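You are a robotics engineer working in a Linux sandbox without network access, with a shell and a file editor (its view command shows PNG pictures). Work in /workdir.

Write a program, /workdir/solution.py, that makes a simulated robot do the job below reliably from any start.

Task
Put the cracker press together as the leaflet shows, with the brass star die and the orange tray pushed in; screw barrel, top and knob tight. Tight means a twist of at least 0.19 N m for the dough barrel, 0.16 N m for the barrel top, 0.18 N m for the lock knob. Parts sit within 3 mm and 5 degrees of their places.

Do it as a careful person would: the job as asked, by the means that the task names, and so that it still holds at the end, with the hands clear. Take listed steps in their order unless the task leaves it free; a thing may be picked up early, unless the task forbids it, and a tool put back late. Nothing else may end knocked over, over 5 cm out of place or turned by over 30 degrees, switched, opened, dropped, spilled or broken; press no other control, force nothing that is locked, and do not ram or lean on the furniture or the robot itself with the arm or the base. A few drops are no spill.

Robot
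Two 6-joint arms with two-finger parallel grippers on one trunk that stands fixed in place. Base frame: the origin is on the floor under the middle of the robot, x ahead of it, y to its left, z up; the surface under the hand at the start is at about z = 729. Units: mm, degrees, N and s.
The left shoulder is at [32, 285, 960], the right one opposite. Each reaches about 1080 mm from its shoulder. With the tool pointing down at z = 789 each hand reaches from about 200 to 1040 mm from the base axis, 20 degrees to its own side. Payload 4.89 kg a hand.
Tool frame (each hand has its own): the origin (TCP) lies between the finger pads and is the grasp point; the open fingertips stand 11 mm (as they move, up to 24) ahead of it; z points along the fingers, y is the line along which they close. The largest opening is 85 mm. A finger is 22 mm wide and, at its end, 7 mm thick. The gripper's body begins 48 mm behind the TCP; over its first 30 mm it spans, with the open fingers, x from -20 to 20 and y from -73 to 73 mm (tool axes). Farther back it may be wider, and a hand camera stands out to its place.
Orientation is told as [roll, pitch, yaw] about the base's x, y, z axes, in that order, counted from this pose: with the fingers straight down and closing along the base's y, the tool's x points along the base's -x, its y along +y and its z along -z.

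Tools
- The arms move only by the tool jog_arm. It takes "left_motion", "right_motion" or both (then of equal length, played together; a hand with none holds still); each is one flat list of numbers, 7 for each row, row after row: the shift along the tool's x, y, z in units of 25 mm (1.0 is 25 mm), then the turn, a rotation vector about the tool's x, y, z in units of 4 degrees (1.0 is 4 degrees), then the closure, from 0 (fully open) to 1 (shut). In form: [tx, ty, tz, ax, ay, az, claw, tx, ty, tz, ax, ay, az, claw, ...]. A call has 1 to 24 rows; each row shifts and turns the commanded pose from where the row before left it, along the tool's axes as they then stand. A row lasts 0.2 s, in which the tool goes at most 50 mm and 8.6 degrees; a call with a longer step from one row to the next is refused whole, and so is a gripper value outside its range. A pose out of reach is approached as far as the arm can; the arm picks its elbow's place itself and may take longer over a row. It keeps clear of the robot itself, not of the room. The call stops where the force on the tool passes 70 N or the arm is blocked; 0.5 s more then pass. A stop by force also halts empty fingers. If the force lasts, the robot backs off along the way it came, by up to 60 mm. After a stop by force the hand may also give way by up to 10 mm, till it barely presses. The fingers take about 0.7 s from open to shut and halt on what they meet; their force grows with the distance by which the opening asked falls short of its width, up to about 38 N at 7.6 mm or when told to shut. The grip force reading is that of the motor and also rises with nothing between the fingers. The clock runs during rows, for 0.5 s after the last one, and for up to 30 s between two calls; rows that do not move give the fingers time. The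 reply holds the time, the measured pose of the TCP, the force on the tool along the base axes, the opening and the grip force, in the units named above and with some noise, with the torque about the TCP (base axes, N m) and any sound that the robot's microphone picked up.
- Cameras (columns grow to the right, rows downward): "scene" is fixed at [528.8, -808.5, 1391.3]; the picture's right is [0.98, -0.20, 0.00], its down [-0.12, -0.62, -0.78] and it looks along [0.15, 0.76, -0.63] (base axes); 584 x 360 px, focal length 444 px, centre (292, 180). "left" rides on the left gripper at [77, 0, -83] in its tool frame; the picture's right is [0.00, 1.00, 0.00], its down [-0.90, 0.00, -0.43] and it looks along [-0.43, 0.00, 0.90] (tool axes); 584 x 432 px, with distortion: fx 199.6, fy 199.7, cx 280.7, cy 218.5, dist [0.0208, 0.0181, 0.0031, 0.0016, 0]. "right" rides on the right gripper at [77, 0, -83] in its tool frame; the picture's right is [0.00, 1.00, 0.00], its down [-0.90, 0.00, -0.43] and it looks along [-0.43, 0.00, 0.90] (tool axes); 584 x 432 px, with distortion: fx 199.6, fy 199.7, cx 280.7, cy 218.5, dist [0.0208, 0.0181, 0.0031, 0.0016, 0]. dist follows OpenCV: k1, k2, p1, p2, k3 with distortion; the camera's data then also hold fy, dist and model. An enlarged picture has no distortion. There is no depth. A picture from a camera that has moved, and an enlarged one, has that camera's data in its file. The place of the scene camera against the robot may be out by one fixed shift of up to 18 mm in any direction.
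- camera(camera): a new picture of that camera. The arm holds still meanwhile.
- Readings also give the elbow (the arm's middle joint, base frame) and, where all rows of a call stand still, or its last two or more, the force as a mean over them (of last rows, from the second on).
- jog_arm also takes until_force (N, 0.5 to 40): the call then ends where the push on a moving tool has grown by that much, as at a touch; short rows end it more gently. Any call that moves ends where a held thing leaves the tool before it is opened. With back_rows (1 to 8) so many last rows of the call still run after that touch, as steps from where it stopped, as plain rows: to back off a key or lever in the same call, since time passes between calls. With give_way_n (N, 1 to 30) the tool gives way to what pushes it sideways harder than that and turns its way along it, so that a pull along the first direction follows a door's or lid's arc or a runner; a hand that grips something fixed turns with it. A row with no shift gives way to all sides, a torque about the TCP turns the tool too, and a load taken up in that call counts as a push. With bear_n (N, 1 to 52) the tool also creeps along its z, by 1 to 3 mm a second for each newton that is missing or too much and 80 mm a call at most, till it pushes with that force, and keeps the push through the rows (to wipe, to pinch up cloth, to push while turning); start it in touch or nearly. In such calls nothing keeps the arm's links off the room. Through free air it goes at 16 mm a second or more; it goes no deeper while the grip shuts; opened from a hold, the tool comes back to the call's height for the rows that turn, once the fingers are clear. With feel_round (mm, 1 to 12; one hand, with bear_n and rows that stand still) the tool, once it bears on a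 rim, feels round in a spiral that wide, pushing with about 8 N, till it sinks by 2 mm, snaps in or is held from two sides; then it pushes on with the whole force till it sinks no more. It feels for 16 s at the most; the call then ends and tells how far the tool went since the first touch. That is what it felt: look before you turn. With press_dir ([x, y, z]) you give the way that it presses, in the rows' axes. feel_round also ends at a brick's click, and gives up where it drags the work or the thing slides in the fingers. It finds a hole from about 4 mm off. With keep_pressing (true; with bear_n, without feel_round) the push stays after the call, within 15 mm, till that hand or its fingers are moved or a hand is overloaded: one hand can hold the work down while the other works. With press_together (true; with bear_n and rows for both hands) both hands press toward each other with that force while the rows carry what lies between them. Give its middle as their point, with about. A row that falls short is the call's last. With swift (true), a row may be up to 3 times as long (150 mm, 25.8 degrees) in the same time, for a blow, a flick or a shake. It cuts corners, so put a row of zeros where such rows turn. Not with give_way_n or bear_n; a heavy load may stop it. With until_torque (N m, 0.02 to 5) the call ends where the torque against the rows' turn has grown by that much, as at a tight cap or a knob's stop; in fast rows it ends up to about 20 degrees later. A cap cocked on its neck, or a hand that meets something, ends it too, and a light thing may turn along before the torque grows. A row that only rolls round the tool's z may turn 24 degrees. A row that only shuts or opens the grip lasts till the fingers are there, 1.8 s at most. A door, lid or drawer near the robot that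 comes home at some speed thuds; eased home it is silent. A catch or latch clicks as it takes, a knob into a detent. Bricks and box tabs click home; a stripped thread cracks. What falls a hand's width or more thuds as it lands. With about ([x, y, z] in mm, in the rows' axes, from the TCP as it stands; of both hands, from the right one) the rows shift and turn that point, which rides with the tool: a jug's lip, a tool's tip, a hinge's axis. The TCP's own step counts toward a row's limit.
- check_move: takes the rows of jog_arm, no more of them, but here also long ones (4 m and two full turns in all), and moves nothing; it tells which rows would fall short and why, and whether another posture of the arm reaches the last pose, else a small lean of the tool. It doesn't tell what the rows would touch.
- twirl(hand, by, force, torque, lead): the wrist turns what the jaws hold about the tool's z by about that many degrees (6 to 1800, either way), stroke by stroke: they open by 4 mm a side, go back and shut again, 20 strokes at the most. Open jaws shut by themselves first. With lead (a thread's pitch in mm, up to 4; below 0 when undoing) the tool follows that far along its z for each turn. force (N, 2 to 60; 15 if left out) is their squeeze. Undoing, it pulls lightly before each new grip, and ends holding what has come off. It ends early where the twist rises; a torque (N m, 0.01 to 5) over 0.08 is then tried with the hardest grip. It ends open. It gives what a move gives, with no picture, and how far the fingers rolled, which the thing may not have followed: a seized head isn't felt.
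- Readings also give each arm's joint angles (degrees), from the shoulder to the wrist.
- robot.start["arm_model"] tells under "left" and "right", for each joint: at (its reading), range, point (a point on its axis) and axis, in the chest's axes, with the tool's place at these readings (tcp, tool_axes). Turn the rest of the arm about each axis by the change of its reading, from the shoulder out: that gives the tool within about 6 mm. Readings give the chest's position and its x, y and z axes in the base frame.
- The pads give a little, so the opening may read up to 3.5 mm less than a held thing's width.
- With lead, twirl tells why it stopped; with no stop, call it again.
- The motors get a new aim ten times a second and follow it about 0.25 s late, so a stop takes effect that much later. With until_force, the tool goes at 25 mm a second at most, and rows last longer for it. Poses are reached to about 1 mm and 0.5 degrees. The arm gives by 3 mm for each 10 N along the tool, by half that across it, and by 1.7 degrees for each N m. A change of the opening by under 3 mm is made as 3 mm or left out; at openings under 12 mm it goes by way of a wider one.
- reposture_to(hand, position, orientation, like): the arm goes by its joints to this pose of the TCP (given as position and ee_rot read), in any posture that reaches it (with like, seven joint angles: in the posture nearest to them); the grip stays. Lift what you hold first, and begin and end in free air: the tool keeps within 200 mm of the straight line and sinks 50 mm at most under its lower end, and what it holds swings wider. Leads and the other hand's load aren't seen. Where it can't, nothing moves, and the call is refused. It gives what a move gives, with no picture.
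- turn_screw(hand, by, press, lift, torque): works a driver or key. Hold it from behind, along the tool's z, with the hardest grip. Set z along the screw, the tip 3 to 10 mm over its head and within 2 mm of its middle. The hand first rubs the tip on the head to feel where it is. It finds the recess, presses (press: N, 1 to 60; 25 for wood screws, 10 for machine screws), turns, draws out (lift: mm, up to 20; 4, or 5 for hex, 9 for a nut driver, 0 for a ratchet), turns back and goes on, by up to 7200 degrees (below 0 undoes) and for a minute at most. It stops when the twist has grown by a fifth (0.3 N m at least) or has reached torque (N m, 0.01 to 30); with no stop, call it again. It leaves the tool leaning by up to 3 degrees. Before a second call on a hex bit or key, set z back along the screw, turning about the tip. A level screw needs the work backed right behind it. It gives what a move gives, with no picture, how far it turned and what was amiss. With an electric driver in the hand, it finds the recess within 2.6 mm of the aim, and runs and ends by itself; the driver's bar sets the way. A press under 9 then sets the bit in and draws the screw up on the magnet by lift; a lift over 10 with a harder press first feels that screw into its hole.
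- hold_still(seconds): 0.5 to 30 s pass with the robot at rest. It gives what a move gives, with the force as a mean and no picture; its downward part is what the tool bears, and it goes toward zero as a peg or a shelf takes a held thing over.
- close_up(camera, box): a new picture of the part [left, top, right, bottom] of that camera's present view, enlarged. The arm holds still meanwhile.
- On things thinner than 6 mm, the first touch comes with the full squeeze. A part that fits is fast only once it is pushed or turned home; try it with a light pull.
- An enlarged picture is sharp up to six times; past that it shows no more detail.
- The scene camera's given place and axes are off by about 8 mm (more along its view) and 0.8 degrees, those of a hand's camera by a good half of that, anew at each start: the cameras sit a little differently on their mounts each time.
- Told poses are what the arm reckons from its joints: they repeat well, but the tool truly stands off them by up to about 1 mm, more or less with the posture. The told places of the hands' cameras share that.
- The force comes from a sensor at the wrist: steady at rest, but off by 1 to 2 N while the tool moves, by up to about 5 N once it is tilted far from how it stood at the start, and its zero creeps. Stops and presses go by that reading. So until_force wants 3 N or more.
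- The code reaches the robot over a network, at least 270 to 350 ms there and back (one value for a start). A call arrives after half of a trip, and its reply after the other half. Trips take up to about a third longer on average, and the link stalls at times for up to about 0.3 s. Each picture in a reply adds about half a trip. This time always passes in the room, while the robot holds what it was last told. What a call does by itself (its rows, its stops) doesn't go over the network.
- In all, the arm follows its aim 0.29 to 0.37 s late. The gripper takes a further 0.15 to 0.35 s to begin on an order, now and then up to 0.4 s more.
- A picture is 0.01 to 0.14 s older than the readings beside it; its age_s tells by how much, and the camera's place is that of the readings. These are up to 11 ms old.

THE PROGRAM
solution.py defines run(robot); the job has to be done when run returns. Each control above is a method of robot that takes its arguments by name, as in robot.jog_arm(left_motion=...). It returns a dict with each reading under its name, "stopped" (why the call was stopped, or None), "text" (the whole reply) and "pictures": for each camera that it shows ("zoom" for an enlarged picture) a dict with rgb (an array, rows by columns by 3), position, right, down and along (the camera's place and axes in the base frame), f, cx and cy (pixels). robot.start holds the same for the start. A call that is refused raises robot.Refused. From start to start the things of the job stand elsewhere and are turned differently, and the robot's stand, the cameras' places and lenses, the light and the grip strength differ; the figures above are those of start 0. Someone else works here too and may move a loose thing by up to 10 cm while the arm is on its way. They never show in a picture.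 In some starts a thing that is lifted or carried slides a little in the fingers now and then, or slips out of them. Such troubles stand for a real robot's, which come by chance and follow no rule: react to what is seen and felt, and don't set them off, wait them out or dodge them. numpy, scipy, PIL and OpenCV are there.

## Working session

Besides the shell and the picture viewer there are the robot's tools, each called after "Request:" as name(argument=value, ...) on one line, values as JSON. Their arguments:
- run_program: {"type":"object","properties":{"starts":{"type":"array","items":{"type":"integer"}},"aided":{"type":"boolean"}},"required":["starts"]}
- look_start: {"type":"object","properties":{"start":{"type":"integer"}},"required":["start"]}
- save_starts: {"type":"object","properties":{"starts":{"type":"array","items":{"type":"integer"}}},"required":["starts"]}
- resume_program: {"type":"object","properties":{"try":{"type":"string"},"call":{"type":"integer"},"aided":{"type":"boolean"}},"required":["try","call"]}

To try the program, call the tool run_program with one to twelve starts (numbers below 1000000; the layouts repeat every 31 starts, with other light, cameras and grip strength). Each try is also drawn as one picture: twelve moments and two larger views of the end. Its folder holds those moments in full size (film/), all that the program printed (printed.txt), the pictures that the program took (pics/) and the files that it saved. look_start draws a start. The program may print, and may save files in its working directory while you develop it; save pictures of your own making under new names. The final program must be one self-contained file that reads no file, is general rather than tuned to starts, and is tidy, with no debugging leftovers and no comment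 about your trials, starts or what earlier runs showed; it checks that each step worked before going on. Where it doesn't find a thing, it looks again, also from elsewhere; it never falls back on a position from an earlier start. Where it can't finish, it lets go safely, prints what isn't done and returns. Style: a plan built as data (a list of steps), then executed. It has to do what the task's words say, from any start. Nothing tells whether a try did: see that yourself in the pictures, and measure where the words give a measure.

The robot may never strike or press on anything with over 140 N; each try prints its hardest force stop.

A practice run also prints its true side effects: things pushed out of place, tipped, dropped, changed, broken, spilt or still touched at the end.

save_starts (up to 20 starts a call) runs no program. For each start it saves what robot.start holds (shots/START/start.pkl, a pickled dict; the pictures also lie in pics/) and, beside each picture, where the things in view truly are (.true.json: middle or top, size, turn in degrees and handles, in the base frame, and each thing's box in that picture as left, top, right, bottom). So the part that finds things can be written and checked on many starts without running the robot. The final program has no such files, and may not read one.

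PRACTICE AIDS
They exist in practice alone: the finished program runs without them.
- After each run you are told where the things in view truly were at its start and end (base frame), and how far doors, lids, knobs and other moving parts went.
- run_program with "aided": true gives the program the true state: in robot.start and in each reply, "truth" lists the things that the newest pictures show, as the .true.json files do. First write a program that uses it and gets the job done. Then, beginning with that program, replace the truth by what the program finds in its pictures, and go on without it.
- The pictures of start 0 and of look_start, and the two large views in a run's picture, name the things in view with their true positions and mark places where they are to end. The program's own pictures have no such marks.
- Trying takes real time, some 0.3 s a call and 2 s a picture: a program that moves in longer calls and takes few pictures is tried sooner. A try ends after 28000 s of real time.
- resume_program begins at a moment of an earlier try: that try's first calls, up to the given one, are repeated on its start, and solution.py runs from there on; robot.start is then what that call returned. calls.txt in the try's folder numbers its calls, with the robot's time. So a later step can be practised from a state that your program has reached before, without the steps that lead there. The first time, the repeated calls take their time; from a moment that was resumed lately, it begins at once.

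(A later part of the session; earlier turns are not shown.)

Request:
run_program(starts=[14,3,2,7], aided=true)

```text
start 14: the program ran to its end; ended at 803 s after 326 calls; force stops 0; side effects: press barrel is still touched; picture: runs/029_start14/film.png
truly, at the start (base frame, mm): press stand middle [749.0, -15.0, 782.0], turned 165.0 degrees; catch tray middle [912.0, 297.0, 753.0], turned -103.0 degrees; star die middle [750.0, 109.0, 750.0], turned 4.0 degrees; plunger middle [809.0, 168.0, 809.0], turned -87.0 degrees; plunger handle middle [623.0, -249.0, 752.0], turned -110.0 degrees; dough barrel middle [847.0, -308.0, 765.0], turned 99.0 degrees; barrel top middle [758.0, -322.0, 755.0], turned 132.0 degrees; lock knob middle [604.0, -156.0, 752.0], turned -140.0 degrees; brown mailer left inner wall middle [659.0, -537.0, 737.0], turned to 0.0 degrees (shut 90.0, open 0.0); brown mailer left wall top middle [656.0, -566.0, 737.0], turned to 0.0 degrees (shut 90.0, open 0.0); press parts board middle [720.0, -222.0, 740.0], turned -92.0 degrees; ribbon die middle [736.0, 244.0, 750.0], turned -62.0 degrees; brown mailer left outer wall middle [652.0, -596.0, 737.0], turned to 0.0 degrees (shut 90.0, open 0.0); brown mailer left front ear middle [566.0, -590.0, 737.0], turned to -0.0 degrees (shut 90.0, open 0.0); brown mailer left back ear middle [738.0, -608.0, 737.0], turned to 0.0 degrees (shut 90.0, open 0.0); press parts board middle [829.0, 204.0, 740.0], turned -87.0 degrees
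truly, at the end (base frame, mm): press stand middle [667.0, -17.0, 782.0], turned 177.0 degrees; catch tray middle [667.0, -18.0, 757.0], turned 177.0 degrees; star die middle [666.0, -38.0, 830.0], turned -3.0 degrees; plunger middle [809.0, 168.0, 809.0], turned -87.0 degrees; plunger handle middle [623.0, -249.0, 752.0], turned -110.0 degrees; dough barrel middle [666.0, -37.0, 867.0], turned -28.0 degrees; barrel top middle [758.0, -322.0, 755.0], turned 132.0 degrees; lock knob middle [604.0, -156.0, 752.0], turned -140.0 degrees; press parts board middle [720.0, -222.0, 740.0], turned -92.0 degrees; ribbon die middle [736.0, 244.0, 750.0], turned -62.0 degrees; press parts board middle [829.0, 204.0, 740.0], turned -87.0 degrees; press leaflet middle [1093.0, -114.0, 868.0], turned -92.0 degrees
truly, parts that move: brown mailer left inner wall turns from 90 (shut) to 0 (open) degrees: 0 at the start, 0 to 0 on the way, 0 at the end; brown mailer left wall top turns from 90 (shut) to 0 (open) degrees: 0 at the start, 0 to 0 on the way, 0 at the end; brown mailer left outer wall turns from 90 (shut) to 0 (open) degrees: 0 at the start, 0 to 0 on the way, 0 at the end; brown mailer left front ear turns from 90 (shut) to 0 (open) degrees: -0 at the start, -0 to -0 on the way, -0 at the end; brown mailer left back ear turns from 90 (shut) to 0 (open) degrees: 0 at the start, 0 to 0 on the way, 0 at the end; brown mailer left lid wing turns from 90 (shut) to 0 (open) degrees: 0 at the start, 0 to 0 on the way, 0 at the end; brown mailer lid turns from 90 (shut) to 0 (open) degrees: -0 at the start, -0 to -0 on the way, -0 at the end
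screw the barrel tight: the thread of the barrel does not take
screw the barrel tight: the thread of the barrel does not take
ABORT

start 3: the program ran to its end; ended at 452 s after 184 calls; force stops 0; side effects: none; picture: runs/029_start3/film.png
truly, at the start (base frame, mm): press stand middle [828.0, 33.0, 786.0], turned -9.0 degrees; catch tray middle [852.0, 342.0, 757.0], turned 155.0 degrees; star die middle [736.0, 241.0, 754.0], turned -99.0 degrees; plunger middle [822.0, 193.0, 813.0], turned 101.0 degrees; plunger handle middle [605.0, -295.0, 756.0], turned 60.0 degrees; dough barrel middle [876.0, -252.0, 769.0], turned -118.0 degrees; barrel top middle [612.0, -168.0, 759.0], turned -108.0 degrees; lock knob middle [791.0, -304.0, 756.0], turned -9.0 degrees; press parts board middle [726.0, -237.0, 744.0], turned -87.0 degrees; ribbon die middle [676.0, 313.0, 754.0], turned -68.0 degrees; brown mailer left inner wall middle [695.0, -507.0, 741.0], turned to 0.0 degrees (shut 90.0, open 0.0); brown mailer left wall top middle [696.0, -536.0, 741.0], turned to 0.0 degrees (shut 90.0, open 0.0); press parts board middle [764.0, 264.0, 744.0], turned -93.0 degrees; brown mailer left outer wall middle [696.0, -566.0, 741.0], turned to 0.0 degrees (shut 90.0, open 0.0); brown mailer left front ear middle [609.0, -570.0, 741.0], turned to -0.0 degrees (shut 90.0, open 0.0); brown mailer left back ear middle [782.0, -569.0, 741.0], turned to 0.0 degrees (shut 90.0, open 0.0)
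truly, at the end (base frame, mm): press stand middle [828.0, 33.0, 786.0], turned -9.0 degrees; catch tray middle [828.0, 34.0, 761.0], turned -9.0 degrees; star die middle [736.0, 241.0, 754.0], turned -99.0 degrees; plunger middle [822.0, 193.0, 813.0], turned 101.0 degrees; plunger handle middle [605.0, -295.0, 756.0], turned 60.0 degrees; dough barrel middle [876.0, -252.0, 769.0], turned -118.0 degrees; barrel top middle [612.0, -168.0, 759.0], turned -108.0 degrees; lock knob middle [791.0, -304.0, 756.0], turned -9.0 degrees; press parts board middle [726.0, -237.0, 744.0], turned -87.0 degrees; press leaflet middle [1080.0, -37.0, 873.0], turned -96.0 degrees; press parts board middle [764.0, 264.0, 744.0], turned -93.0 degrees; brown mailer left front ear middle [609.0, -570.0, 741.0], turned to -0.0 degrees (shut 90.0, open 0.0); ribbon die middle [676.0, 313.0, 754.0], turned -68.0 degrees; brown mailer left inner wall middle [695.0, -507.0, 741.0], turned to 0.0 degrees (shut 90.0, open 0.0); brown mailer left wall top middle [696.0, -536.0, 741.0], turned to 0.0 degrees (shut 90.0, open 0.0)
truly, parts that move: brown mailer left inner wall turns from 90 (shut) to 0 (open) degrees: 0 at the start, 0 to 0 on the way, 0 at the end; brown mailer left wall top turns from 90 (shut) to 0 (open) degrees: 0 at the start, 0 to 0 on the way, 0 at the end; brown mailer left outer wall turns from 90 (shut) to 0 (open) degrees: 0 at the start, 0 to 0 on the way, 0 at the end; brown mailer left front ear turns from 90 (shut) to 0 (open) degrees: -0 at the start, -0 to -0 on the way, -0 at the end; brown mailer left back ear turns from 90 (shut) to 0 (open) degrees: 0 at the start, 0 to 0 on the way, 0 at the end; brown mailer left lid wing turns from 90 (shut) to 0 (open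) degrees: 0 at the start, 0 to 0 on the way, 0 at the end; brown mailer back wall turns from 90 (shut) to 0 (open) degrees: -0 at the start, -0 to -0 on the way, -0 at the end
slide the tray in: the tray does not go in
slide the tray in: the tray does not sit in its place
ABORT

start 2: the program ran to its end; ended at 776 s after 314 calls; force stops 0; side effects: press barrel is still touched; picture: runs/029_start2/film.png
truly, at the start (base frame, mm): press stand middle [888.0, -53.0, 781.0], turned 89.0 degrees; catch tray middle [838.0, 278.0, 752.0], turned -44.0 degrees; star die middle [848.0, 141.0, 749.0], turned 36.0 degrees; plunger middle [1006.0, 199.0, 769.0], turned 149.0 degrees; plunger handle middle [694.0, -184.0, 751.0], turned 21.0 degrees; dough barrel middle [763.0, -300.0, 769.0], turned 173.0 degrees; barrel top middle [629.0, -322.0, 754.0], turned 54.0 degrees; lock knob middle [893.0, -237.0, 747.0], turned 113.0 degrees; brown mailer left inner wall middle [661.0, -547.0, 736.0], turned to 0.0 degrees (shut 90.0, open 0.0); brown mailer left wall top middle [657.0, -577.0, 736.0], turned to 0.0 degrees (shut 90.0, open 0.0); brown mailer left front ear middle [567.0, -599.0, 736.0], turned to -0.0 degrees (shut 90.0, open 0.0); brown mailer left outer wall middle [654.0, -606.0, 736.0], turned to 0.0 degrees (shut 90.0, open 0.0); press parts board middle [735.0, -265.0, 739.0], turned -103.0 degrees; brown mailer left back ear middle [740.0, -620.0, 736.0], turned to 0.0 degrees (shut 90.0, open 0.0); ribbon die middle [708.0, 282.0, 749.0], turned -83.0 degrees; press parts board middle [779.0, 211.0, 739.0], turned -108.0 degrees
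truly, at the end (base frame, mm): press stand middle [731.0, -63.0, 781.0], turned 79.0 degrees; catch tray middle [731.0, -63.0, 756.0], turned 80.0 degrees; star die middle [711.0, -59.0, 829.0], turned -101.0 degrees; plunger middle [1006.0, 199.0, 769.0], turned 149.0 degrees; plunger handle middle [694.0, -184.0, 751.0], turned 21.0 degrees; dough barrel middle [712.0, -59.0, 866.0], turned 177.0 degrees; barrel top middle [629.0, -322.0, 754.0], turned 54.0 degrees; lock knob middle [893.0, -237.0, 747.0], turned 113.0 degrees; press parts board middle [735.0, -265.0, 739.0], turned -103.0 degrees; press parts board middle [779.0, 211.0, 739.0], turned -108.0 degrees; ribbon die middle [708.0, 282.0, 749.0], turned -83.0 degrees; press leaflet middle [1105.0, -26.0, 867.0], turned -99.0 degrees
truly, parts that move: brown mailer left inner wall turns from 90 (shut) to 0 (open) degrees: 0 at the start, 0 to 0 on the way, 0 at the end; brown mailer left wall top turns from 90 (shut) to 0 (open) degrees: 0 at the start, 0 to 0 on the way, 0 at the end; brown mailer left front ear turns from 90 (shut) to 0 (open) degrees: -0 at the start, -0 to -0 on the way, -0 at the end; brown mailer left outer wall turns from 90 (shut) to 0 (open) degrees: 0 at the start, 0 to 0 on the way, 0 at the end; brown mailer left back ear turns from 90 (shut) to 0 (open) degrees: 0 at the start, 0 to 0 on the way, 0 at the end; brown mailer left lid wing turns from 90 (shut) to 0 (open) degrees: 0 at the start, 0 to 0 on the way, 0 at the end; brown mailer back wall turns from 90 (shut) to 0 (open) degrees: -0 at the start, -0 to -0 on the way, -0 at the end
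screw the barrel tight: the thread of the barrel does not take
screw the barrel tight: the thread of the barrel does not take
ABORT

start 7: the program ran to its end; ended at 234 s after 89 calls; force stops 0; side effects: none; picture: runs/029_start7/film.png
truly, at the start (base frame, mm): press stand middle [889.0, -59.0, 779.0], turned -90.0 degrees; catch tray middle [905.0, 258.0, 750.0], turned -47.0 degrees; star die middle [719.0, 89.0, 744.0], turned -30.0 degrees; plunger middle [976.0, 147.0, 806.0], turned -48.0 degrees; plunger handle middle [905.0, -215.0, 749.0], turned -146.0 degrees; dough barrel middle [733.0, -148.0, 759.0], turned 85.0 degrees; barrel top middle [931.0, -331.0, 752.0], turned 80.0 degrees; lock knob middle [712.0, -296.0, 749.0], turned -50.0 degrees; ribbon die middle [769.0, 215.0, 747.0], turned -59.0 degrees; press parts board middle [864.0, 180.0, 737.0], turned -84.0 degrees; press parts board middle [837.0, -294.0, 737.0], turned -95.0 degrees
truly, at the end (base frame, mm): press stand middle [889.0, -59.0, 779.0], turned -90.0 degrees; catch tray middle [905.0, 258.0, 750.0], turned -47.0 degrees; star die middle [719.0, 89.0, 744.0], turned -30.0 degrees; plunger middle [976.0, 147.0, 806.0], turned -48.0 degrees; plunger handle middle [905.0, -215.0, 749.0], turned -146.0 degrees; dough barrel middle [763.0, -229.0, 766.0], turned 83.0 degrees; barrel top middle [931.0, -331.0, 752.0], turned 80.0 degrees; lock knob middle [712.0, -296.0, 749.0], turned -50.0 degrees; press parts board middle [837.0, -294.0, 737.0], turned -95.0 degrees; press leaflet middle [1155.0, -86.0, 865.0], turned -91.0 degrees; brown mailer left inner wall middle [816.0, -591.0, 734.0], turned to 0.0 degrees (shut 90.0, open 0.0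); press parts board middle [864.0, 180.0, 737.0], turned -84.0 degrees; brown mailer left wall top middle [816.0, -620.0, 734.0], turned to 0.0 degrees (shut 90.0, open 0.0)
truly, parts that move: brown mailer left inner wall turns from 90 (shut) to 0 (open) degrees: 0 at the start, 0 to 0 on the way, 0 at the end; brown mailer left wall top turns from 90 (shut) to 0 (open) degrees: 0 at the start, 0 to 0 on the way, 0 at the end; brown mailer left outer wall turns from 90 (shut) to 0 (open) degrees: 0 at the start, 0 to 0 on the way, 0 at the end; brown mailer left front ear turns from 90 (shut) to 0 (open) degrees: -0 at the start, -0 to -0 on the way, -0 at the end
slide the tray in: there is no way to grip the stand
slide the tray in: there is no way to grip the stand
ABORT
```

```bash
cd /workdir && ls && wc -l src/*.py && ls runs | tail -8
```

```text
dev
pics
runs
shots
solution.py
src
start0
tmp
tools
  107 src/01_head.py
  110 src/02_shapes.py
  117 src/03_things.py
  260 src/04_arm.py
  282 src/05_vision.py
  116 src/06_finding.py
  111 src/07_grips.py
  172 src/08_handling.py
  302 src/09_mounting.py
   51 src/10_plan.py
 1628 total
027_start14
027_start2
028_start0
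028_start15
029_start14
029_start2
029_start3
029_start7
```

```bash
cd /workdir && cat src/09_mounting.py src/10_plan.py
```

```text
# ---------------------------------------------------------------- mounting

# What each part is lined up with, and its way in as (y, z) in the stand's frame.
Fitting = collections.namedtuple("Fitting", "base path")
FITTINGS = {
    "tray": Fitting("stand", [(RUNWAY, 105), (RUNWAY, 28), (RUNWAY, 12), (-19, 12)]),
    "star die": Fitting("stand", [(0, 130), (0, 104), (0, 88)]),
    "barrel": Fitting("stand", [(0, 140), (0, 113), (0, 85.4)]),
    "plunger": Fitting("barrel", [(0, 215), (0, 194), (0, 101)]),
    "top": Fitting("barrel", [(0, 255), (0, 242), (0, 173.3)]),
    "handle": Fitting("top", [(0, 255), (0, 242), (0, 205)]),
    "knob": Fitting("top", [(0, 255), (0, 242), (0, 227)]),
}


def path_of(cell, part):
    """The poses of a part on its way in; the handle is turned like the square shank, one end toward the free arm."""
    frame = cell.stand.pose
    if part.name == "handle":
        helper = cell.nearest_arm(place(frame)).other
        handy = turn(Z, helper.bearing(place(frame)) + 10 * helper.inward)
        shank = spun_like(cell.things["plunger"].pose, handy, 90)
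        frame = shift(place(frame)) @ turn(Z, heading(shank[:3, 0]))
    return [frame @ shift(0, y, z) for y, z in FITTINGS[part.name].path]


def joint_of(cell, part):
    """The middle and radius of a ball round a part and the top of what it is lined up with."""
    base = cell.things[FITTINGS[part.name].base]
    points = np.vstack([carry(part.pose, part.shape.skin), carry(base.pose, circle(40, base.shape.height - 20))])
    middle = (points.min(0) + points.max(0)) / 2
    return middle, np.linalg.norm(points - middle, axis=1).max() + 6


def anchor_views(cell, part, views):
    """Tie views to what a part is lined up with, so that the cameras' errors drop out between the two."""
    base = cell.things[FITTINGS[part.name].base]
    for view in views[1:]:
        view.doubt = 2
    pose, quality = fit(base, base.pose, views, SHIFTING, 4, 0.12)
    if quality < 0.8 * CREDIBLE:
        raise Trouble("the stand is no longer where it was")
    cell.stand.put(shift(place(pose) - place(base.pose)) @ cell.stand.pose)
    for view in views:
        view.anchor()


def sight(arm):
    """Measure the part in a hand against the press, from both hands' cameras."""
    views = [camera.photograph(*joint_of(arm.cell, arm.load)) for camera in (arm, arm.other)]
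    anchor_views(arm.cell, arm.load, views)
    measure_load(arm, views)


def watch(arm, point):
    """Bring the other hand's camera to where it sees past this hand's fingers, from the side."""
    ahead, fingers = arm.other.bearing(point), heading(arm.pose[:3, 1])
    aside = min(range(-50, 51, 10), key=lambda a: abs(abs(wrap(ahead + a - fingers, 180)) - 40) + 0.2 * abs(a))
    arm.other.face(point, slant(ahead + aside, 65), 290)


def is_at(part, goal):
    """Whether a part is seen where it would be if it sat at a goal."""
    error = inverse(spun_like(goal, part.pose, 1 if part.name == "star die" else SYMMETRY[part.name])) @ part.pose
    return length(place(error)[:2]) < 2.5 and abs(error[2, 3]) < 2.3 and length(rotation_vector(error) * (1, 1, 0.4)) < 4.5


def lower(arm, goal):
    """Lower a part onto its seat, feeling for the opening where it meets a rim."""
    def short():
        return arm.load.pose[2, 3] - goal[2, 3]

    pressing = {"bear_n": 8, "press_dir": (-arm.pose[2, :3]).tolist()}
    for _ in range(3):
        arm.glide(shift(0, 0, -short() - 3) @ arm.aim, 9, until_force=4)
        arm.play([arm.aim] * 5, **pressing)
        if short() < 2:
            return
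        arm.play([arm.aim] * 3, feel_round=3, **pressing)


def slide_in(arm, runway, goal):
    """Set the tray on the stand's base and push it in between the rails, up to the stop."""
    arm.glide(shift(0, 0, -3) @ hand_for(arm.load, runway), 8, until_force=4)
    arm.glide(shift(0, 0, 1) @ arm.aim)
    way = (place(goal) - place(arm.load.pose)) * (1, 1, 0)
    if not arm.glide(shift(way - 8 * unit(way)) @ arm.aim, 25, until_force=8):
        arm.glide(shift(11 * unit(way)) @ arm.aim, 6, until_force=5)


def insert(move):
    """Bring the part in hand to its place on the press and leave it there."""
    arm, cell, part = move.arm, move.arm.cell, move.arm.load
    path = path_of(cell, part)
    arm.travel(path[0] @ inverse(path[-1]) @ move.goal @ inverse(part.offset))
    watch(arm, place(path[1]))
    sight(arm)
    for _ in range(3):
        arm.glide(hand_for(part, path_of(cell, part)[1]), 25, until_force=6)
        sight(arm)
        if length(place(part.offset @ move.grip)) > 7:
            raise Trouble(f"the {part.name} has slid in the fingers")
        path = path_of(cell, part)
        arm.glide(shift(0, 0, -6) @ hand_for(part, path[1]), 15)
        (slide_in if part.name == "tray" else lower)(arm, *path[2:])
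        sight(arm)
        if is_at(part, path_of(cell, part)[-1]):
            return let_go(arm)
        withdraw(arm)
    raise Trouble(f"the {part.name} does not go in")


def withdraw(arm):
    """Take the part in hand back out of the press, if it is in it."""
    path = path_of(arm.cell, arm.load)
    for outer, inner in reversed(list(zip(path[1:], path[2:]))):
        way, along = place(outer) - place(arm.load.pose), unit(place(outer) - place(inner))
        if way @ along > 0 and length(np.cross(way, along)) < 25:
            arm.glide(shift(way @ along * along) @ arm.aim, 25, until_force=15)


def confirm(cell, part, goal):
    """Look at a part from two sides and note that it is on the press, if it sits at a pose in the stand's frame."""
    part.put(spun_like(cell.stand.pose @ goal, part.pose, SYMMETRY[part.name]))
    middle, radius = joint_of(cell, part)
    views = look_round(cell.nearest_arm(middle), middle, radius, 220 + radius, [(-40, 50), (40, 50)])
    anchor_views(cell, part, views)
    pose, quality = fit(part, part.pose, views, FREE, 4, 0.15)
    part.put(pose)
    if quality < 0.7 * CREDIBLE or not is_at(part, cell.stand.pose @ goal):
        raise Trouble(f"the {part.name} does not sit in its place")
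    part.put(spun_like(cell.stand.pose @ goal, pose, 1), cell.stand)


def fetch(cell, part):
    """Pick a part up in a grip that can mount it, first setting it down anew where no such grip can be had."""
    path = path_of(cell, part)
    leaves = grip_costs(cell, part, path)
    for _ in range(4):
        takes = grip_costs(cell, part, from_above(cell, part, part.pose))
        move = best_move(cell, part, takes, leaves, path[-1])
        detour = best_stopover(cell, part, takes, leaves) if move.cost > 40 else move
        if detour.cost + 25 > move.cost:
            pick_up(move, part)
            return move
        pick_up(detour, part)
        set_down(detour)
        locate(cell, part)
    raise Trouble(f"the {part.name} cannot be brought into a fitting grip")


def mount(cell, name):
    part = cell.things[name]
    position_stand(cell)
    locate(cell, part)
    if not is_at(part, path_of(cell, part)[-1]):
        insert(fetch(cell, part))
    confirm(cell, part, inverse(cell.stand.pose) @ path_of(cell, part)[-1])


def find_shank(cell):
    """Measure how the plunger's square shank is turned."""
    plunger = cell.things["plunger"]
    position_stand(cell)
    shank = carry(plunger.pose, (0, 0, 111))
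    views = look_round(cell.nearest_arm(shank), shank, 30, 200, [(-35, 60), (0, 60), (35, 60)])
    pose, quality = best_fit(plunger, [plunger.pose @ turn(Z, a) for a in range(0, 90, 15)], views, LEVEL, 2, 0.1)
    if quality < 0.8 * CREDIBLE:
        raise Trouble("the plunger's shank is not to be seen")
    plunger.put(spun_like(plunger.pose, pose, 1), cell.stand)


# ---------------------------------------------------------------- screwing

# The twist that counts as tight, the part's height then, and the height of the fingertips that turn it.
Thread = collections.namedtuple("Thread", "tight height tips")
THREADS = {"barrel": Thread(0.19, 81.4, 146), "top": Thread(0.16, 169.4, 172), "knob": Thread(0.18, 221, 225.5)}


class Wrench:
    """A hand that stands on the press's axis and turns one of its parts; turns and twists count clockwise."""

    def __init__(self, cell, part):
        position_stand(cell)
        self.part, self.arm = part, cell.nearest_arm(part.middle)
        self.opening = WIDTHS[part.name] + 13
        self.arm.grip(self.opening)
        height = THREADS[part.name].tips + fingertip(WIDTHS[part.name])
        self.centre = carry(cell.stand.pose, height * Z)
        self.arm.travel(shift(0, 0, 45) @ self.upright(70))
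        views = [self.arm.photograph(part.middle, part.shape.radius + 10)]
        self.arm.spin(-180)
        views.append(self.arm.photograph(part.middle, part.shape.radius + 10))
        pose, quality = fit(part, part.pose, views, SHIFTING, 3)
        if quality < 0.8 * CREDIBLE:
            raise Trouble(f"the {part.name} is no longer where it was")
        self.centre[:2] = carry(pose, part.shape.middle)[:2]
        reach_for(self.arm, self.upright(-110))
        self.zero = 0

    def upright(self, roll):
        pose = pointing_down(self.centre)
        return pose @ turn(Z, roll - self.arm.roll(pose))

    def leeway(self):
        return 160 - self.arm.roll(self.arm.aim)

    def regrip(self, roll=-160):
        arm = self.arm
        arm.grip(self.opening)
        arm.spin(roll - arm.roll(arm.aim))
        arm.glide(self.upright(roll))
        self.zero += self.twist()
        arm.clasp(self.part)

    def twist(self, angle=0):
        """Turn on by an angle and feel the twist that then stands."""
        self.arm.play([self.arm.aim @ turn(Z, share * angle) for share in (0.3, 0.7, 1, 1, 1)])
        return -self.arm.read("torque")[2] - self.zero

    def run_down(self):
        """Turn the part, stroke by stroke, until it begins to resist."""
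        self.regrip()
        for _ in range(16):
            if self.arm.spin(self.leeway(), 15, bear_n=4, until_torque=0.1) and self.twist(4) > 0.08:
                return
            if self.leeway() < 40:
                self.regrip()
        raise Trouble(f"the thread of the {self.part.name} does not take")

    def draw_up(self):
        """Tighten the part until, in a fresh grip, it at once resists with well over the twist that counts as tight."""
        tight = THREADS[self.part.name].tight
        for fresh in range(4):
            self.regrip()
            twists = [self.twist(4)]
            while len(twists) < 20 and twists[-1] < tight + 0.1:
                twists.append(self.twist(np.clip(80 * (tight + 0.1 - max(twists)), 4, 15)))
            if fresh and max(twists[:8]) > tight + 0.05:
                return
        raise Trouble(f"the {self.part.name} does not get tight")


def tighten(cell, name):
    wrench = Wrench(cell, cell.things[name])
    wrench.run_down()
    wrench.draw_up()
    let_go(wrench.arm)
    confirm(cell, wrench.part, shift(0, 0, THREADS[name].height))


def steady_handle(arm):
    """Close a hand loosely round one end of the handle, so that the plunger cannot turn."""
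    handle = arm.cell.things["handle"]
    poses = np.array([handle.pose @ turn(Z, end) @ grip for pitch in (70, 64, 58) for end in (0, 180)
                      for grip in grips_at("handle", (-42, 0, 8), -pitch, 0)[:1]])
    arm.grip(WIDTHS["handle"] + GAP)
    goal = arm.cheapest(poses, np.arange(len(poses)), 3)
    if goal is None:
        raise Trouble("the free hand cannot get at the handle")
    arm.travel(goal @ shift(0, 0, -STANDOFF))
    reach_for(arm, goal)
    arm.grip(WIDTHS["handle"] + 4)


def lock_knob(cell):
    """Tighten the knob against the other hand, with the handle in the middle of its play on the shank."""
    wrench = Wrench(cell, cell.things["knob"])
    helper = wrench.arm.other
    steady_handle(helper)
    wrench.run_down()
    wrench.regrip(-100)
    wrench.arm.spin(-45, 8)
    helper.glide(turn(Z, -9, wrench.centre) @ helper.aim, 10)
    wrench.arm.spin(120, 3, until_torque=0.14)
    wrench.draw_up()
    let_go(wrench.arm)
    let_go(helper)
    confirm(cell, wrench.part, shift(0, 0, THREADS["knob"].height))


def align_handle(cell):
    """Turn the handle by its knob until it lies along the bridge."""
    handle = cell.things["handle"]
    for _ in range(4):
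        views = look_round(cell.nearest_arm(handle.middle), handle.middle, 75, 260, [(-40, 35), (40, 35)])
        pose, quality = best_fit(handle, [handle.pose @ turn(Z, a) for a in range(-30, 31, 10)], views, LEVEL)
        if quality < CREDIBLE:
            position_stand(cell)
            continue
        handle.put(spun_like(handle.pose, pose, 0.1), cell.stand)
        askew = wrap(heading(handle.offset[:3, 0]), 180)
        if abs(askew) < 2:
            return
        wrench = Wrench(cell, cell.things["knob"])
        wrench.regrip(-60)
        wrench.arm.spin(askew, 3, until_torque=0.12)
        handle.put(handle.pose @ turn(Z, -60 - wrench.arm.roll(wrench.arm.pose)), cell.stand)
        let_go(wrench.arm)
    raise Trouble("the handle does not turn into line with the bridge")


# -------------------------------------------------------------------- plan

PLAN = [
    ("survey the table", survey),
    ("slide the tray in", mount, "tray"),
    ("lay the star die in the ring", mount, "star die"),
    ("set the barrel on the ring", mount, "barrel"),
    ("screw the barrel tight", tighten, "barrel"),
    ("put the plunger in the barrel", mount, "plunger"),
    ("set the top on the barrel", mount, "top"),
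    ("screw the top tight", tighten, "top"),
    ("find how the shank is turned", find_shank),
    ("put the handle on the shank", mount, "handle"),
    ("set the knob on the stud", mount, "knob"),
    ("screw the knob tight", lock_knob),
    ("turn the handle along the bridge", align_handle),
]
ATTEMPTS = 6


def free_hands(cell):
    """Set down whatever is held, open the hands and take them away from the work."""
    for arm in sorted(cell.arms, key=lambda arm: arm.load is not None):
        with contextlib.suppress(Trouble, cell.robot.Refused):
            if arm.load:
                withdraw(arm)
                put_back(arm)
        with contextlib.suppress(Trouble, cell.robot.Refused):
            if not arm.load and arm.clearance(arm.pose[None])[0] < 25:
                let_go(arm)
            arm.park()


def carry_out(cell, title, action, *arguments):
    """Try a step until it has worked; tells whether it did."""
    for _ in range(ATTEMPTS):
        try:
            action(cell, *arguments)
            return True
        except (Trouble, cell.robot.Refused) as trouble:
            print(f"{title}: {trouble}")
            free_hands(cell)
    return False


def run(robot):
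    cell = Cell(robot)
    left = list(itertools.dropwhile(lambda step: carry_out(cell, *step), PLAN))
    free_hands(cell)
    print("Not done: " + "; ".join(step[0] for step in left) if left else "The press is assembled.")
```

```bash
cd /workdir && cat src/01_head.py src/02_shapes.py src/03_things.py
```

```text
"""Assemble the cracker press as its leaflet shows."""
import collections
import contextlib
import functools
import itertools

import cv2
import numpy as np
from scipy import ndimage
from scipy.spatial.distance import cdist
from scipy.spatial.transform import Rotation

# ---------------------------------------------------------------- geometry
# A pose is a 4 x 4 matrix; lengths are mm and angles degrees.

X, Y, Z = np.eye(3)


def unit(v):
    v = np.asarray(v, float)
    return v / np.maximum(np.linalg.norm(v, axis=-1, keepdims=True), 1e-9)


def length(v):
    return float(np.linalg.norm(v))


def wrap(angle, period=360.0):
    return (angle + period / 2) % period - period / 2


def shift(x, y=None, z=None):
    pose = np.eye(4)
    pose[:3, 3] = x if y is None else (x, y, z)
    return pose


def turn(axis, angle, about=(0, 0, 0)):
    x, y, z = unit(axis)
    cross = np.array([[0, -z, y], [z, 0, -x], [-y, x, 0]])
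    a = np.radians(angle)
    pose = np.eye(4)
    pose[:3, :3] += np.sin(a) * cross + (1 - np.cos(a)) * cross @ cross
    pose[:3, 3] = about - pose[:3, :3] @ about
    return pose


def inverse(pose):
    back = np.eye(4)
    back[:3, :3] = pose[:3, :3].T
    back[:3, 3] = -pose[:3, 3] @ pose[:3, :3]
    return back


def carry(pose, points):
    """Points moved by a pose, or by each of a stack of poses."""
    offset = pose[:3, 3] if pose.ndim == 2 else pose[:, None, :3, 3]
    return np.asarray(points, float) @ pose[..., :3, :3].swapaxes(-1, -2) + offset


def place(pose):
    return pose[:3, 3].copy()


def rotation_vector(pose):
    return Rotation.from_matrix(pose[:3, :3]).as_rotvec(degrees=True)


def angle_between(a, b):
    return float(np.degrees(np.arccos(np.clip(unit(a) @ unit(b), -1, 1))))


def heading(v):
    return float(np.degrees(np.arctan2(v[1], v[0])))


def tilt(pose):
    return angle_between(pose[:3, 2], Z)


def swing(a, b, about=(0, 0, 0)):
    """The shortest turn that takes the direction a to the direction b."""
    axis = np.cross(a, b)
    if length(axis) < 1e-6:
        axis = np.cross(a, (0.6, 0.8, 0.01))
    return turn(axis, angle_between(a, b), about)


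def nudge(step, about=(0, 0, 0)):
    """The motion of six numbers: a shift and a rotation vector."""
    return shift(step[:3]) @ turn(step[3:], length(step[3:]), about)


def pointing_down(point, yaw=0.0):
    return shift(point) @ turn(Z, yaw) @ turn(Y, 180)


def slant(bearing, lean):
    """The direction that leans from straight down toward a bearing."""
    return carry(turn(Z, bearing) @ turn(Y, -lean), -Z)


def spun_like(goal, pose, period):
    """The goal turned about its z by as many periods as bring it nearest to a pose."""
    spin = heading((inverse(goal) @ pose)[:3, 0])
    return goal @ turn(Z, spin - wrap(spin, period))

# ------------------------------------------------------------------ shapes


def outline(half_x, half_y, corner, z, centre=(0, 0)):
    """A level rectangle with rounded corners, anticlockwise; a circle if all three sizes are equal."""
    if corner >= max(half_x, half_y):
        a = np.radians(np.arange(0, 360, 7.5))
        points = corner * np.c_[np.cos(a), np.sin(a)]
    else:
        points = np.array([(sx * (half_x - corner) + corner * np.cos(a), sy * (half_y - corner) + corner * np.sin(a))
                           for k, (sx, sy) in enumerate([(1, 1), (-1, 1), (-1, -1), (1, -1)])
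                           for a in np.radians(90 * k + np.linspace(0, 90, 5 if corner > 0 else 1))])
    return np.c_[points + centre, np.full(len(points), float(z))]


def circle(radius, z):
    return outline(radius, radius, radius, z)


class Solid:
    """A convex body: an outline extruded along z and drawn in as its profile of (inset, z) pairs says."""

    def __init__(self, half_x, half_y, corner, profile, centre):
        loops = np.array([outline(half_x - d, half_y - d, corner - d, z, centre) for d, z in profile])
        ahead = np.roll(loops, -1, axis=1)
        sides = unit(np.cross(ahead[:-1] - loops[:-1], loops[1:] - loops[:-1]))
        cap = np.tile(Z, (1, loops.shape[1], 1))
        faces = np.concatenate([-cap, sides, cap])
        self.edges = np.concatenate([
            np.stack([loops, ahead, faces[:-1], faces[1:]], 2).reshape(-1, 4, 3),
            np.stack([loops[:-1], loops[1:], sides, np.roll(sides, 1, 1)], 2).reshape(-1, 4, 3)])
        self.normals = np.vstack([sides.reshape(-1, 3), -Z, Z])
        self.offsets = (self.normals * np.vstack([loops[:-1].reshape(-1, 3), loops[0, 0], loops[-1, 0]])).sum(1)
        self.corners = loops.reshape(-1, 3)
        low, high = profile[0][1], profile[-1][1]
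        self.middle = np.array([*centre, (low + high) / 2])
        self.core = np.array([half_x - corner, half_y - corner, (high - low) / 2])
        self.corner = corner

    def distance(self, points):
        """The signed distance to the prism round the body."""
        x, y, z = np.moveaxis(np.abs(points - self.middle) - self.core, -1, 0)
        flat = np.hypot(np.maximum(x, 0), np.maximum(y, 0)) + np.minimum(np.maximum(x, y), 0) - self.corner
        return np.hypot(np.maximum(flat, 0), np.maximum(z, 0)) + np.minimum(np.maximum(flat, z), 0)

    def crossed(self, points, rays, margin):
        """Which stretches from points to points + rays pass through the body grown by margin."""
        rate = rays @ self.normals.T
        rate[np.abs(rate) < 1e-9] = 1e-9
        t = (self.offsets + margin - points @ self.normals.T) / rate
        return np.where(rate < 0, t, 0).max(1) < np.where(rate > 0, t, 1).min(1)


def lathe(*profile, centre=(0, 0)):
    """A solid of revolution from (radius, z) pairs."""
    widest = max(radius for radius, _ in profile)
    return Solid(widest, widest, widest, [(widest - radius, z) for radius, z in profile], centre)


def block(half_x, half_y, low, high, corner=0.0, ease=0.0, centre=(0, 0)):
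    """A box; corner rounds its upright edges and ease its top and bottom ones."""
    arc = [(ease * (1 - np.sin(a)), ease * (1 - np.cos(a))) for a in np.radians([0, 30, 60, 90] if ease else [0])]
    return Solid(half_x, half_y, corner, [(d, low + z) for d, z in arc] + [(d, high - z) for d, z in arc[::-1]], centre)


class Shape:
    """Solids and the marks on their top and bottom faces, sampled along every edge that a camera may see."""

    def __init__(self, solids, above=(), below=(), spacing=2.5):
        self.solids = solids
        edges = [solid.edges for solid in solids]
        for loops, facing in ((above, Z), (below, -Z)):
            for loop in loops:
                normal = np.tile(facing, (len(loop), 1))
                edges.append(np.stack([loop, np.roll(loop, -1, 0), normal, normal], 1))
        start, end, left, right = np.concatenate(edges).transpose(1, 0, 2)
        size = np.linalg.norm(end - start, axis=1)
        count = np.maximum(np.ceil(size / spacing).astype(int), 1)
        edge = np.repeat(np.arange(len(size)), count)
        along = np.concatenate([(np.arange(n) + 0.5) / n for n in count])
        self.points = start[edge] + along[:, None] * (end - start)[edge]
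        self.tangents = unit(end - start)[edge]
        self.left, self.right = left[edge], right[edge]
        bend = (self.left * self.right).sum(1)
        self.sharp = (bend < 0.75) | (self.left == self.right).all(1)
        self.share = (size / count)[edge] / spacing
        self.corners = np.vstack([solid.corners for solid in solids])
        self.middle = (self.corners.min(0) + self.corners.max(0)) / 2
        self.radius = np.linalg.norm(self.corners - self.middle, axis=1).max()
        self.height = self.corners[:, 2].max()
        self.skin = self.points[np.unique(np.round(self.points / (0.2 * self.radius + 3)), axis=0, return_index=True)[1]]

    def distance(self, points):
        return np.min([solid.distance(points) for solid in self.solids], 0)

    def crossed(self, points, rays, margin):
        return np.any([solid.crossed(points, rays, margin) for solid in self.solids], 0)

    def seen_from(self, eye):
        """Indices of the edge samples in sight, and their outward directions (zero off the silhouette)."""
        rays = eye - self.points
        a, b = (rays * self.left).sum(1) > 0, (rays * self.right).sum(1) > 0
        index = np.flatnonzero((a != b) | (self.sharp & a))
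        index = index[~self.crossed(self.points[index], rays[index], -0.15)]
        out = unit(np.cross(self.tangents[index], rays[index]))
        out *= np.sign((out * (self.left + self.right)[index]).sum(1))[:, None]
        backed = self.crossed(self.points[index] + 0.6 * out - rays[index], 2 * rays[index], 0)
        return index, out * (~backed & (a != b)[index])[:, None]


# ------------------------------------------------------------------ things
# Each thing's frame has its origin under its axis and z up; the stand's front is its -y.

STAR = np.array([(r * np.cos(a), r * np.sin(a), 0) for r, a in zip([12.9, 5.3] * 6, np.radians(np.arange(0, 360, 30)))])
DIE = lathe((19.4, 0), (20, 0.6), (20, 12.4), (19.4, 13))
BOARD = Shape([block(100, 140, 0, 8)], spacing=8)
SHAPES = {
    "stand": Shape([block(70, 75, 2, 12, 2.6, 2.5, (0, -20)), block(66, 32, 70, 80), lathe((23.7, 80), (23.7, 91)),
                    block(43, 2.6, 12, 22, centre=(0, 41.6)),
                    *[lathe((9, 12), (9, 70), centre=(x, 0)) for x in (-56, 56)],
                    *[block(2, 54.3, 12, 16.5, centre=(x, -15.4)) for x in (-41.2, 41.2)]], spacing=4),
    "tray": Shape([Solid(37.9, 57.9, 8.5, [(5.5, 0), (3.7, 0.5), (2.4, 1.8), (1.9, 3.5), (0, 16.5), (0.4, 17.6), (1.3, 18)], (0, 0))],
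                  [outline(35.2, 55.2, 5.8, 18)]),
    "top": Shape([lathe((27, 0), (27, 16)), lathe((11, 16), (11, 22))], [circle(6.4, 22)], [circle(22.5, 0)]),
    "star die": Shape([DIE], [STAR + 13 * Z], [STAR], spacing=1.5),
    "handle": Shape([block(58, 12, 0, 16, 3.1, 3)], [outline(4.6, 4.6, 0, 16)], [outline(4.6, 4.6, 0, 0)]),
    "knob": Shape([lathe((9, 0), (9, 3)), lathe((12.9, 3), (13.75, 10), (13, 15), (8, 16.4), (1, 17))], [], [circle(3.2, 0)],
                  spacing=1.5),
    "left board": BOARD,
    "right board": BOARD,
    "leaflet": Shape([block(210, 148, -2, 0, centre=(0, 148))], spacing=10),
    "barrel": Shape([lathe((28, 0), (28, 22), (22, 26)), lathe((22, 26), (22, 100))],
                    [circle(19, 100)], [circle(24.5, 0)]),
    "plunger": Shape([lathe((18.2, 0), (18.2, 13)), lathe((6, 13), (6, 104)), block(4, 4, 104, 118),
                      lathe((3, 118), (3, 131))]),
    "ribbon die": Shape([DIE], [outline(11, 0.8, 0, 13, (0, y)) for y in (-8, 0, 8)]),
}

# Colours as the logarithms of brightness, red over green and blue over green: their means and spreads.
WOOD = (4.55, 0.23, -0.35), (0.5, 0.06, 0.08)
TINTS = {
    "table": ((4.75, -0.08, 0.02), (0.6, 0.1, 0.1)),
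    "stand": ((3.85, -0.57, -0.31), (0.6, 0.18, 0.13)),
    "tray": ((4.1, 0.43, -1.3), (0.9, 0.14, 0.35)),
    "top": ((4.0, 1.2, 0.04), (0.6, 0.3, 0.15)),
    "star die": ((3.95, 0.19, -0.9), (0.55, 0.11, 0.22)),
    "handle": ((4.05, 0.39, -0.3), (0.45, 0.07, 0.08)),
    "knob": ((3.55, 0.0, 0.0), (0.35, 0.11, 0.11)),
    "left board": WOOD,
    "right board": WOOD,
    "leaflet": ((4.95, 0.03, -0.06), (0.5, 0.06, 0.06)),
    "barrel": ((4.6, 0.0, 0.0), (0.7, 0.13, 0.16)),
    "plunger": ((4.75, 0.04, -0.06), (0.6, 0.08, 0.1)),
    "ribbon die": ((4.45, -0.04, 0.05), (0.4, 0.1, 0.13)),
}

# The tilts at which each thing may rest.
RESTS = {"stand": (0,), "tray": (0,), "top": (0, 18, 90, 160, 180), "star die": (0, 22, 90), "handle": (0, 90),
         "knob": (0, 35, 90, 145, 180), "left board": (0,), "right board": (0,), "leaflet": (60,),
         "barrel": (0, 94, 180), "plunger": (0, 76, 97), "ribbon die": (0, 22)}

# The turn about its axis that leaves each thing as it was; 1 for the round ones.
SYMMETRY = {"stand": 360, "tray": 180, "top": 1, "star die": 60, "handle": 180, "knob": 1, "left board": 180,
            "right board": 180, "leaflet": 360, "barrel": 1, "plunger": 1, "ribbon die": 180}


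class Trouble(Exception):
    """Something went otherwise than planned; the step may be tried again."""


class Thing:
    """A thing that lies on the table, or rides with a carrier: a hand or the stand."""

    def __init__(self, name):
        self.name, self.shape, self.views = name, SHAPES[name], []
        self.put(None)

    def put(self, pose, carrier=None):
        self.carrier, self.offset = carrier, inverse(carrier.pose) @ pose if carrier else pose

    @property
    def pose(self):
        return self.carrier.pose @ self.offset if self.carrier else self.offset

    @property
    def middle(self):
        return carry(self.pose, self.shape.middle)


class Cell:
    """The robot, its latest readings and what is known of the table."""

    def __init__(self, robot):
        self.robot = robot
        self.reading = robot.start
        self.lenses = robot.start["pictures"]
        self.arms = [Arm(self, "left"), Arm(self, "right")]
        self.things = {name: Thing(name) for name in SHAPES}
        self.stand = self.things["stand"]
        self.boards = [thing for thing in self.things.values() if thing.shape is BOARD]
        self.table, self.left_wall = 730.0, 520.0
        self.chance = np.random.default_rng(0)

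    def call(self, control, **arguments):
        reply = getattr(self.robot, control)(**arguments)
        if "left_position" in reply:
            self.reading = reply
        return reply

    def nearest_arm(self, point):
        return min(self.arms, key=lambda arm: arm.distance(point))

    def obstacles(self, ignore=()):
        return [thing for thing in self.things.values() if thing.pose is not None and thing not in ignore
                and thing.carrier not in [*ignore, *self.arms]]

    def clearance(self, centres, radii, ignore=(), enough=60.0):
        """For each set of spheres, its distance to the table, the wall and the things, up to enough."""
        gaps = np.minimum(np.minimum(centres[..., 2] - self.table, self.left_wall - centres[..., 1]) - radii, enough)
        radii = np.broadcast_to(radii, gaps.shape)
        for thing in self.obstacles(ignore):
            near = ((centres - thing.middle) ** 2).sum(-1) < (thing.shape.radius + radii + enough) ** 2
            if near.any():
                distance = thing.shape.distance(carry(inverse(thing.pose), centres[near]))
                gaps[near] = np.minimum(gaps[near], distance - radii[near])
        return gaps.min(-1)
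```

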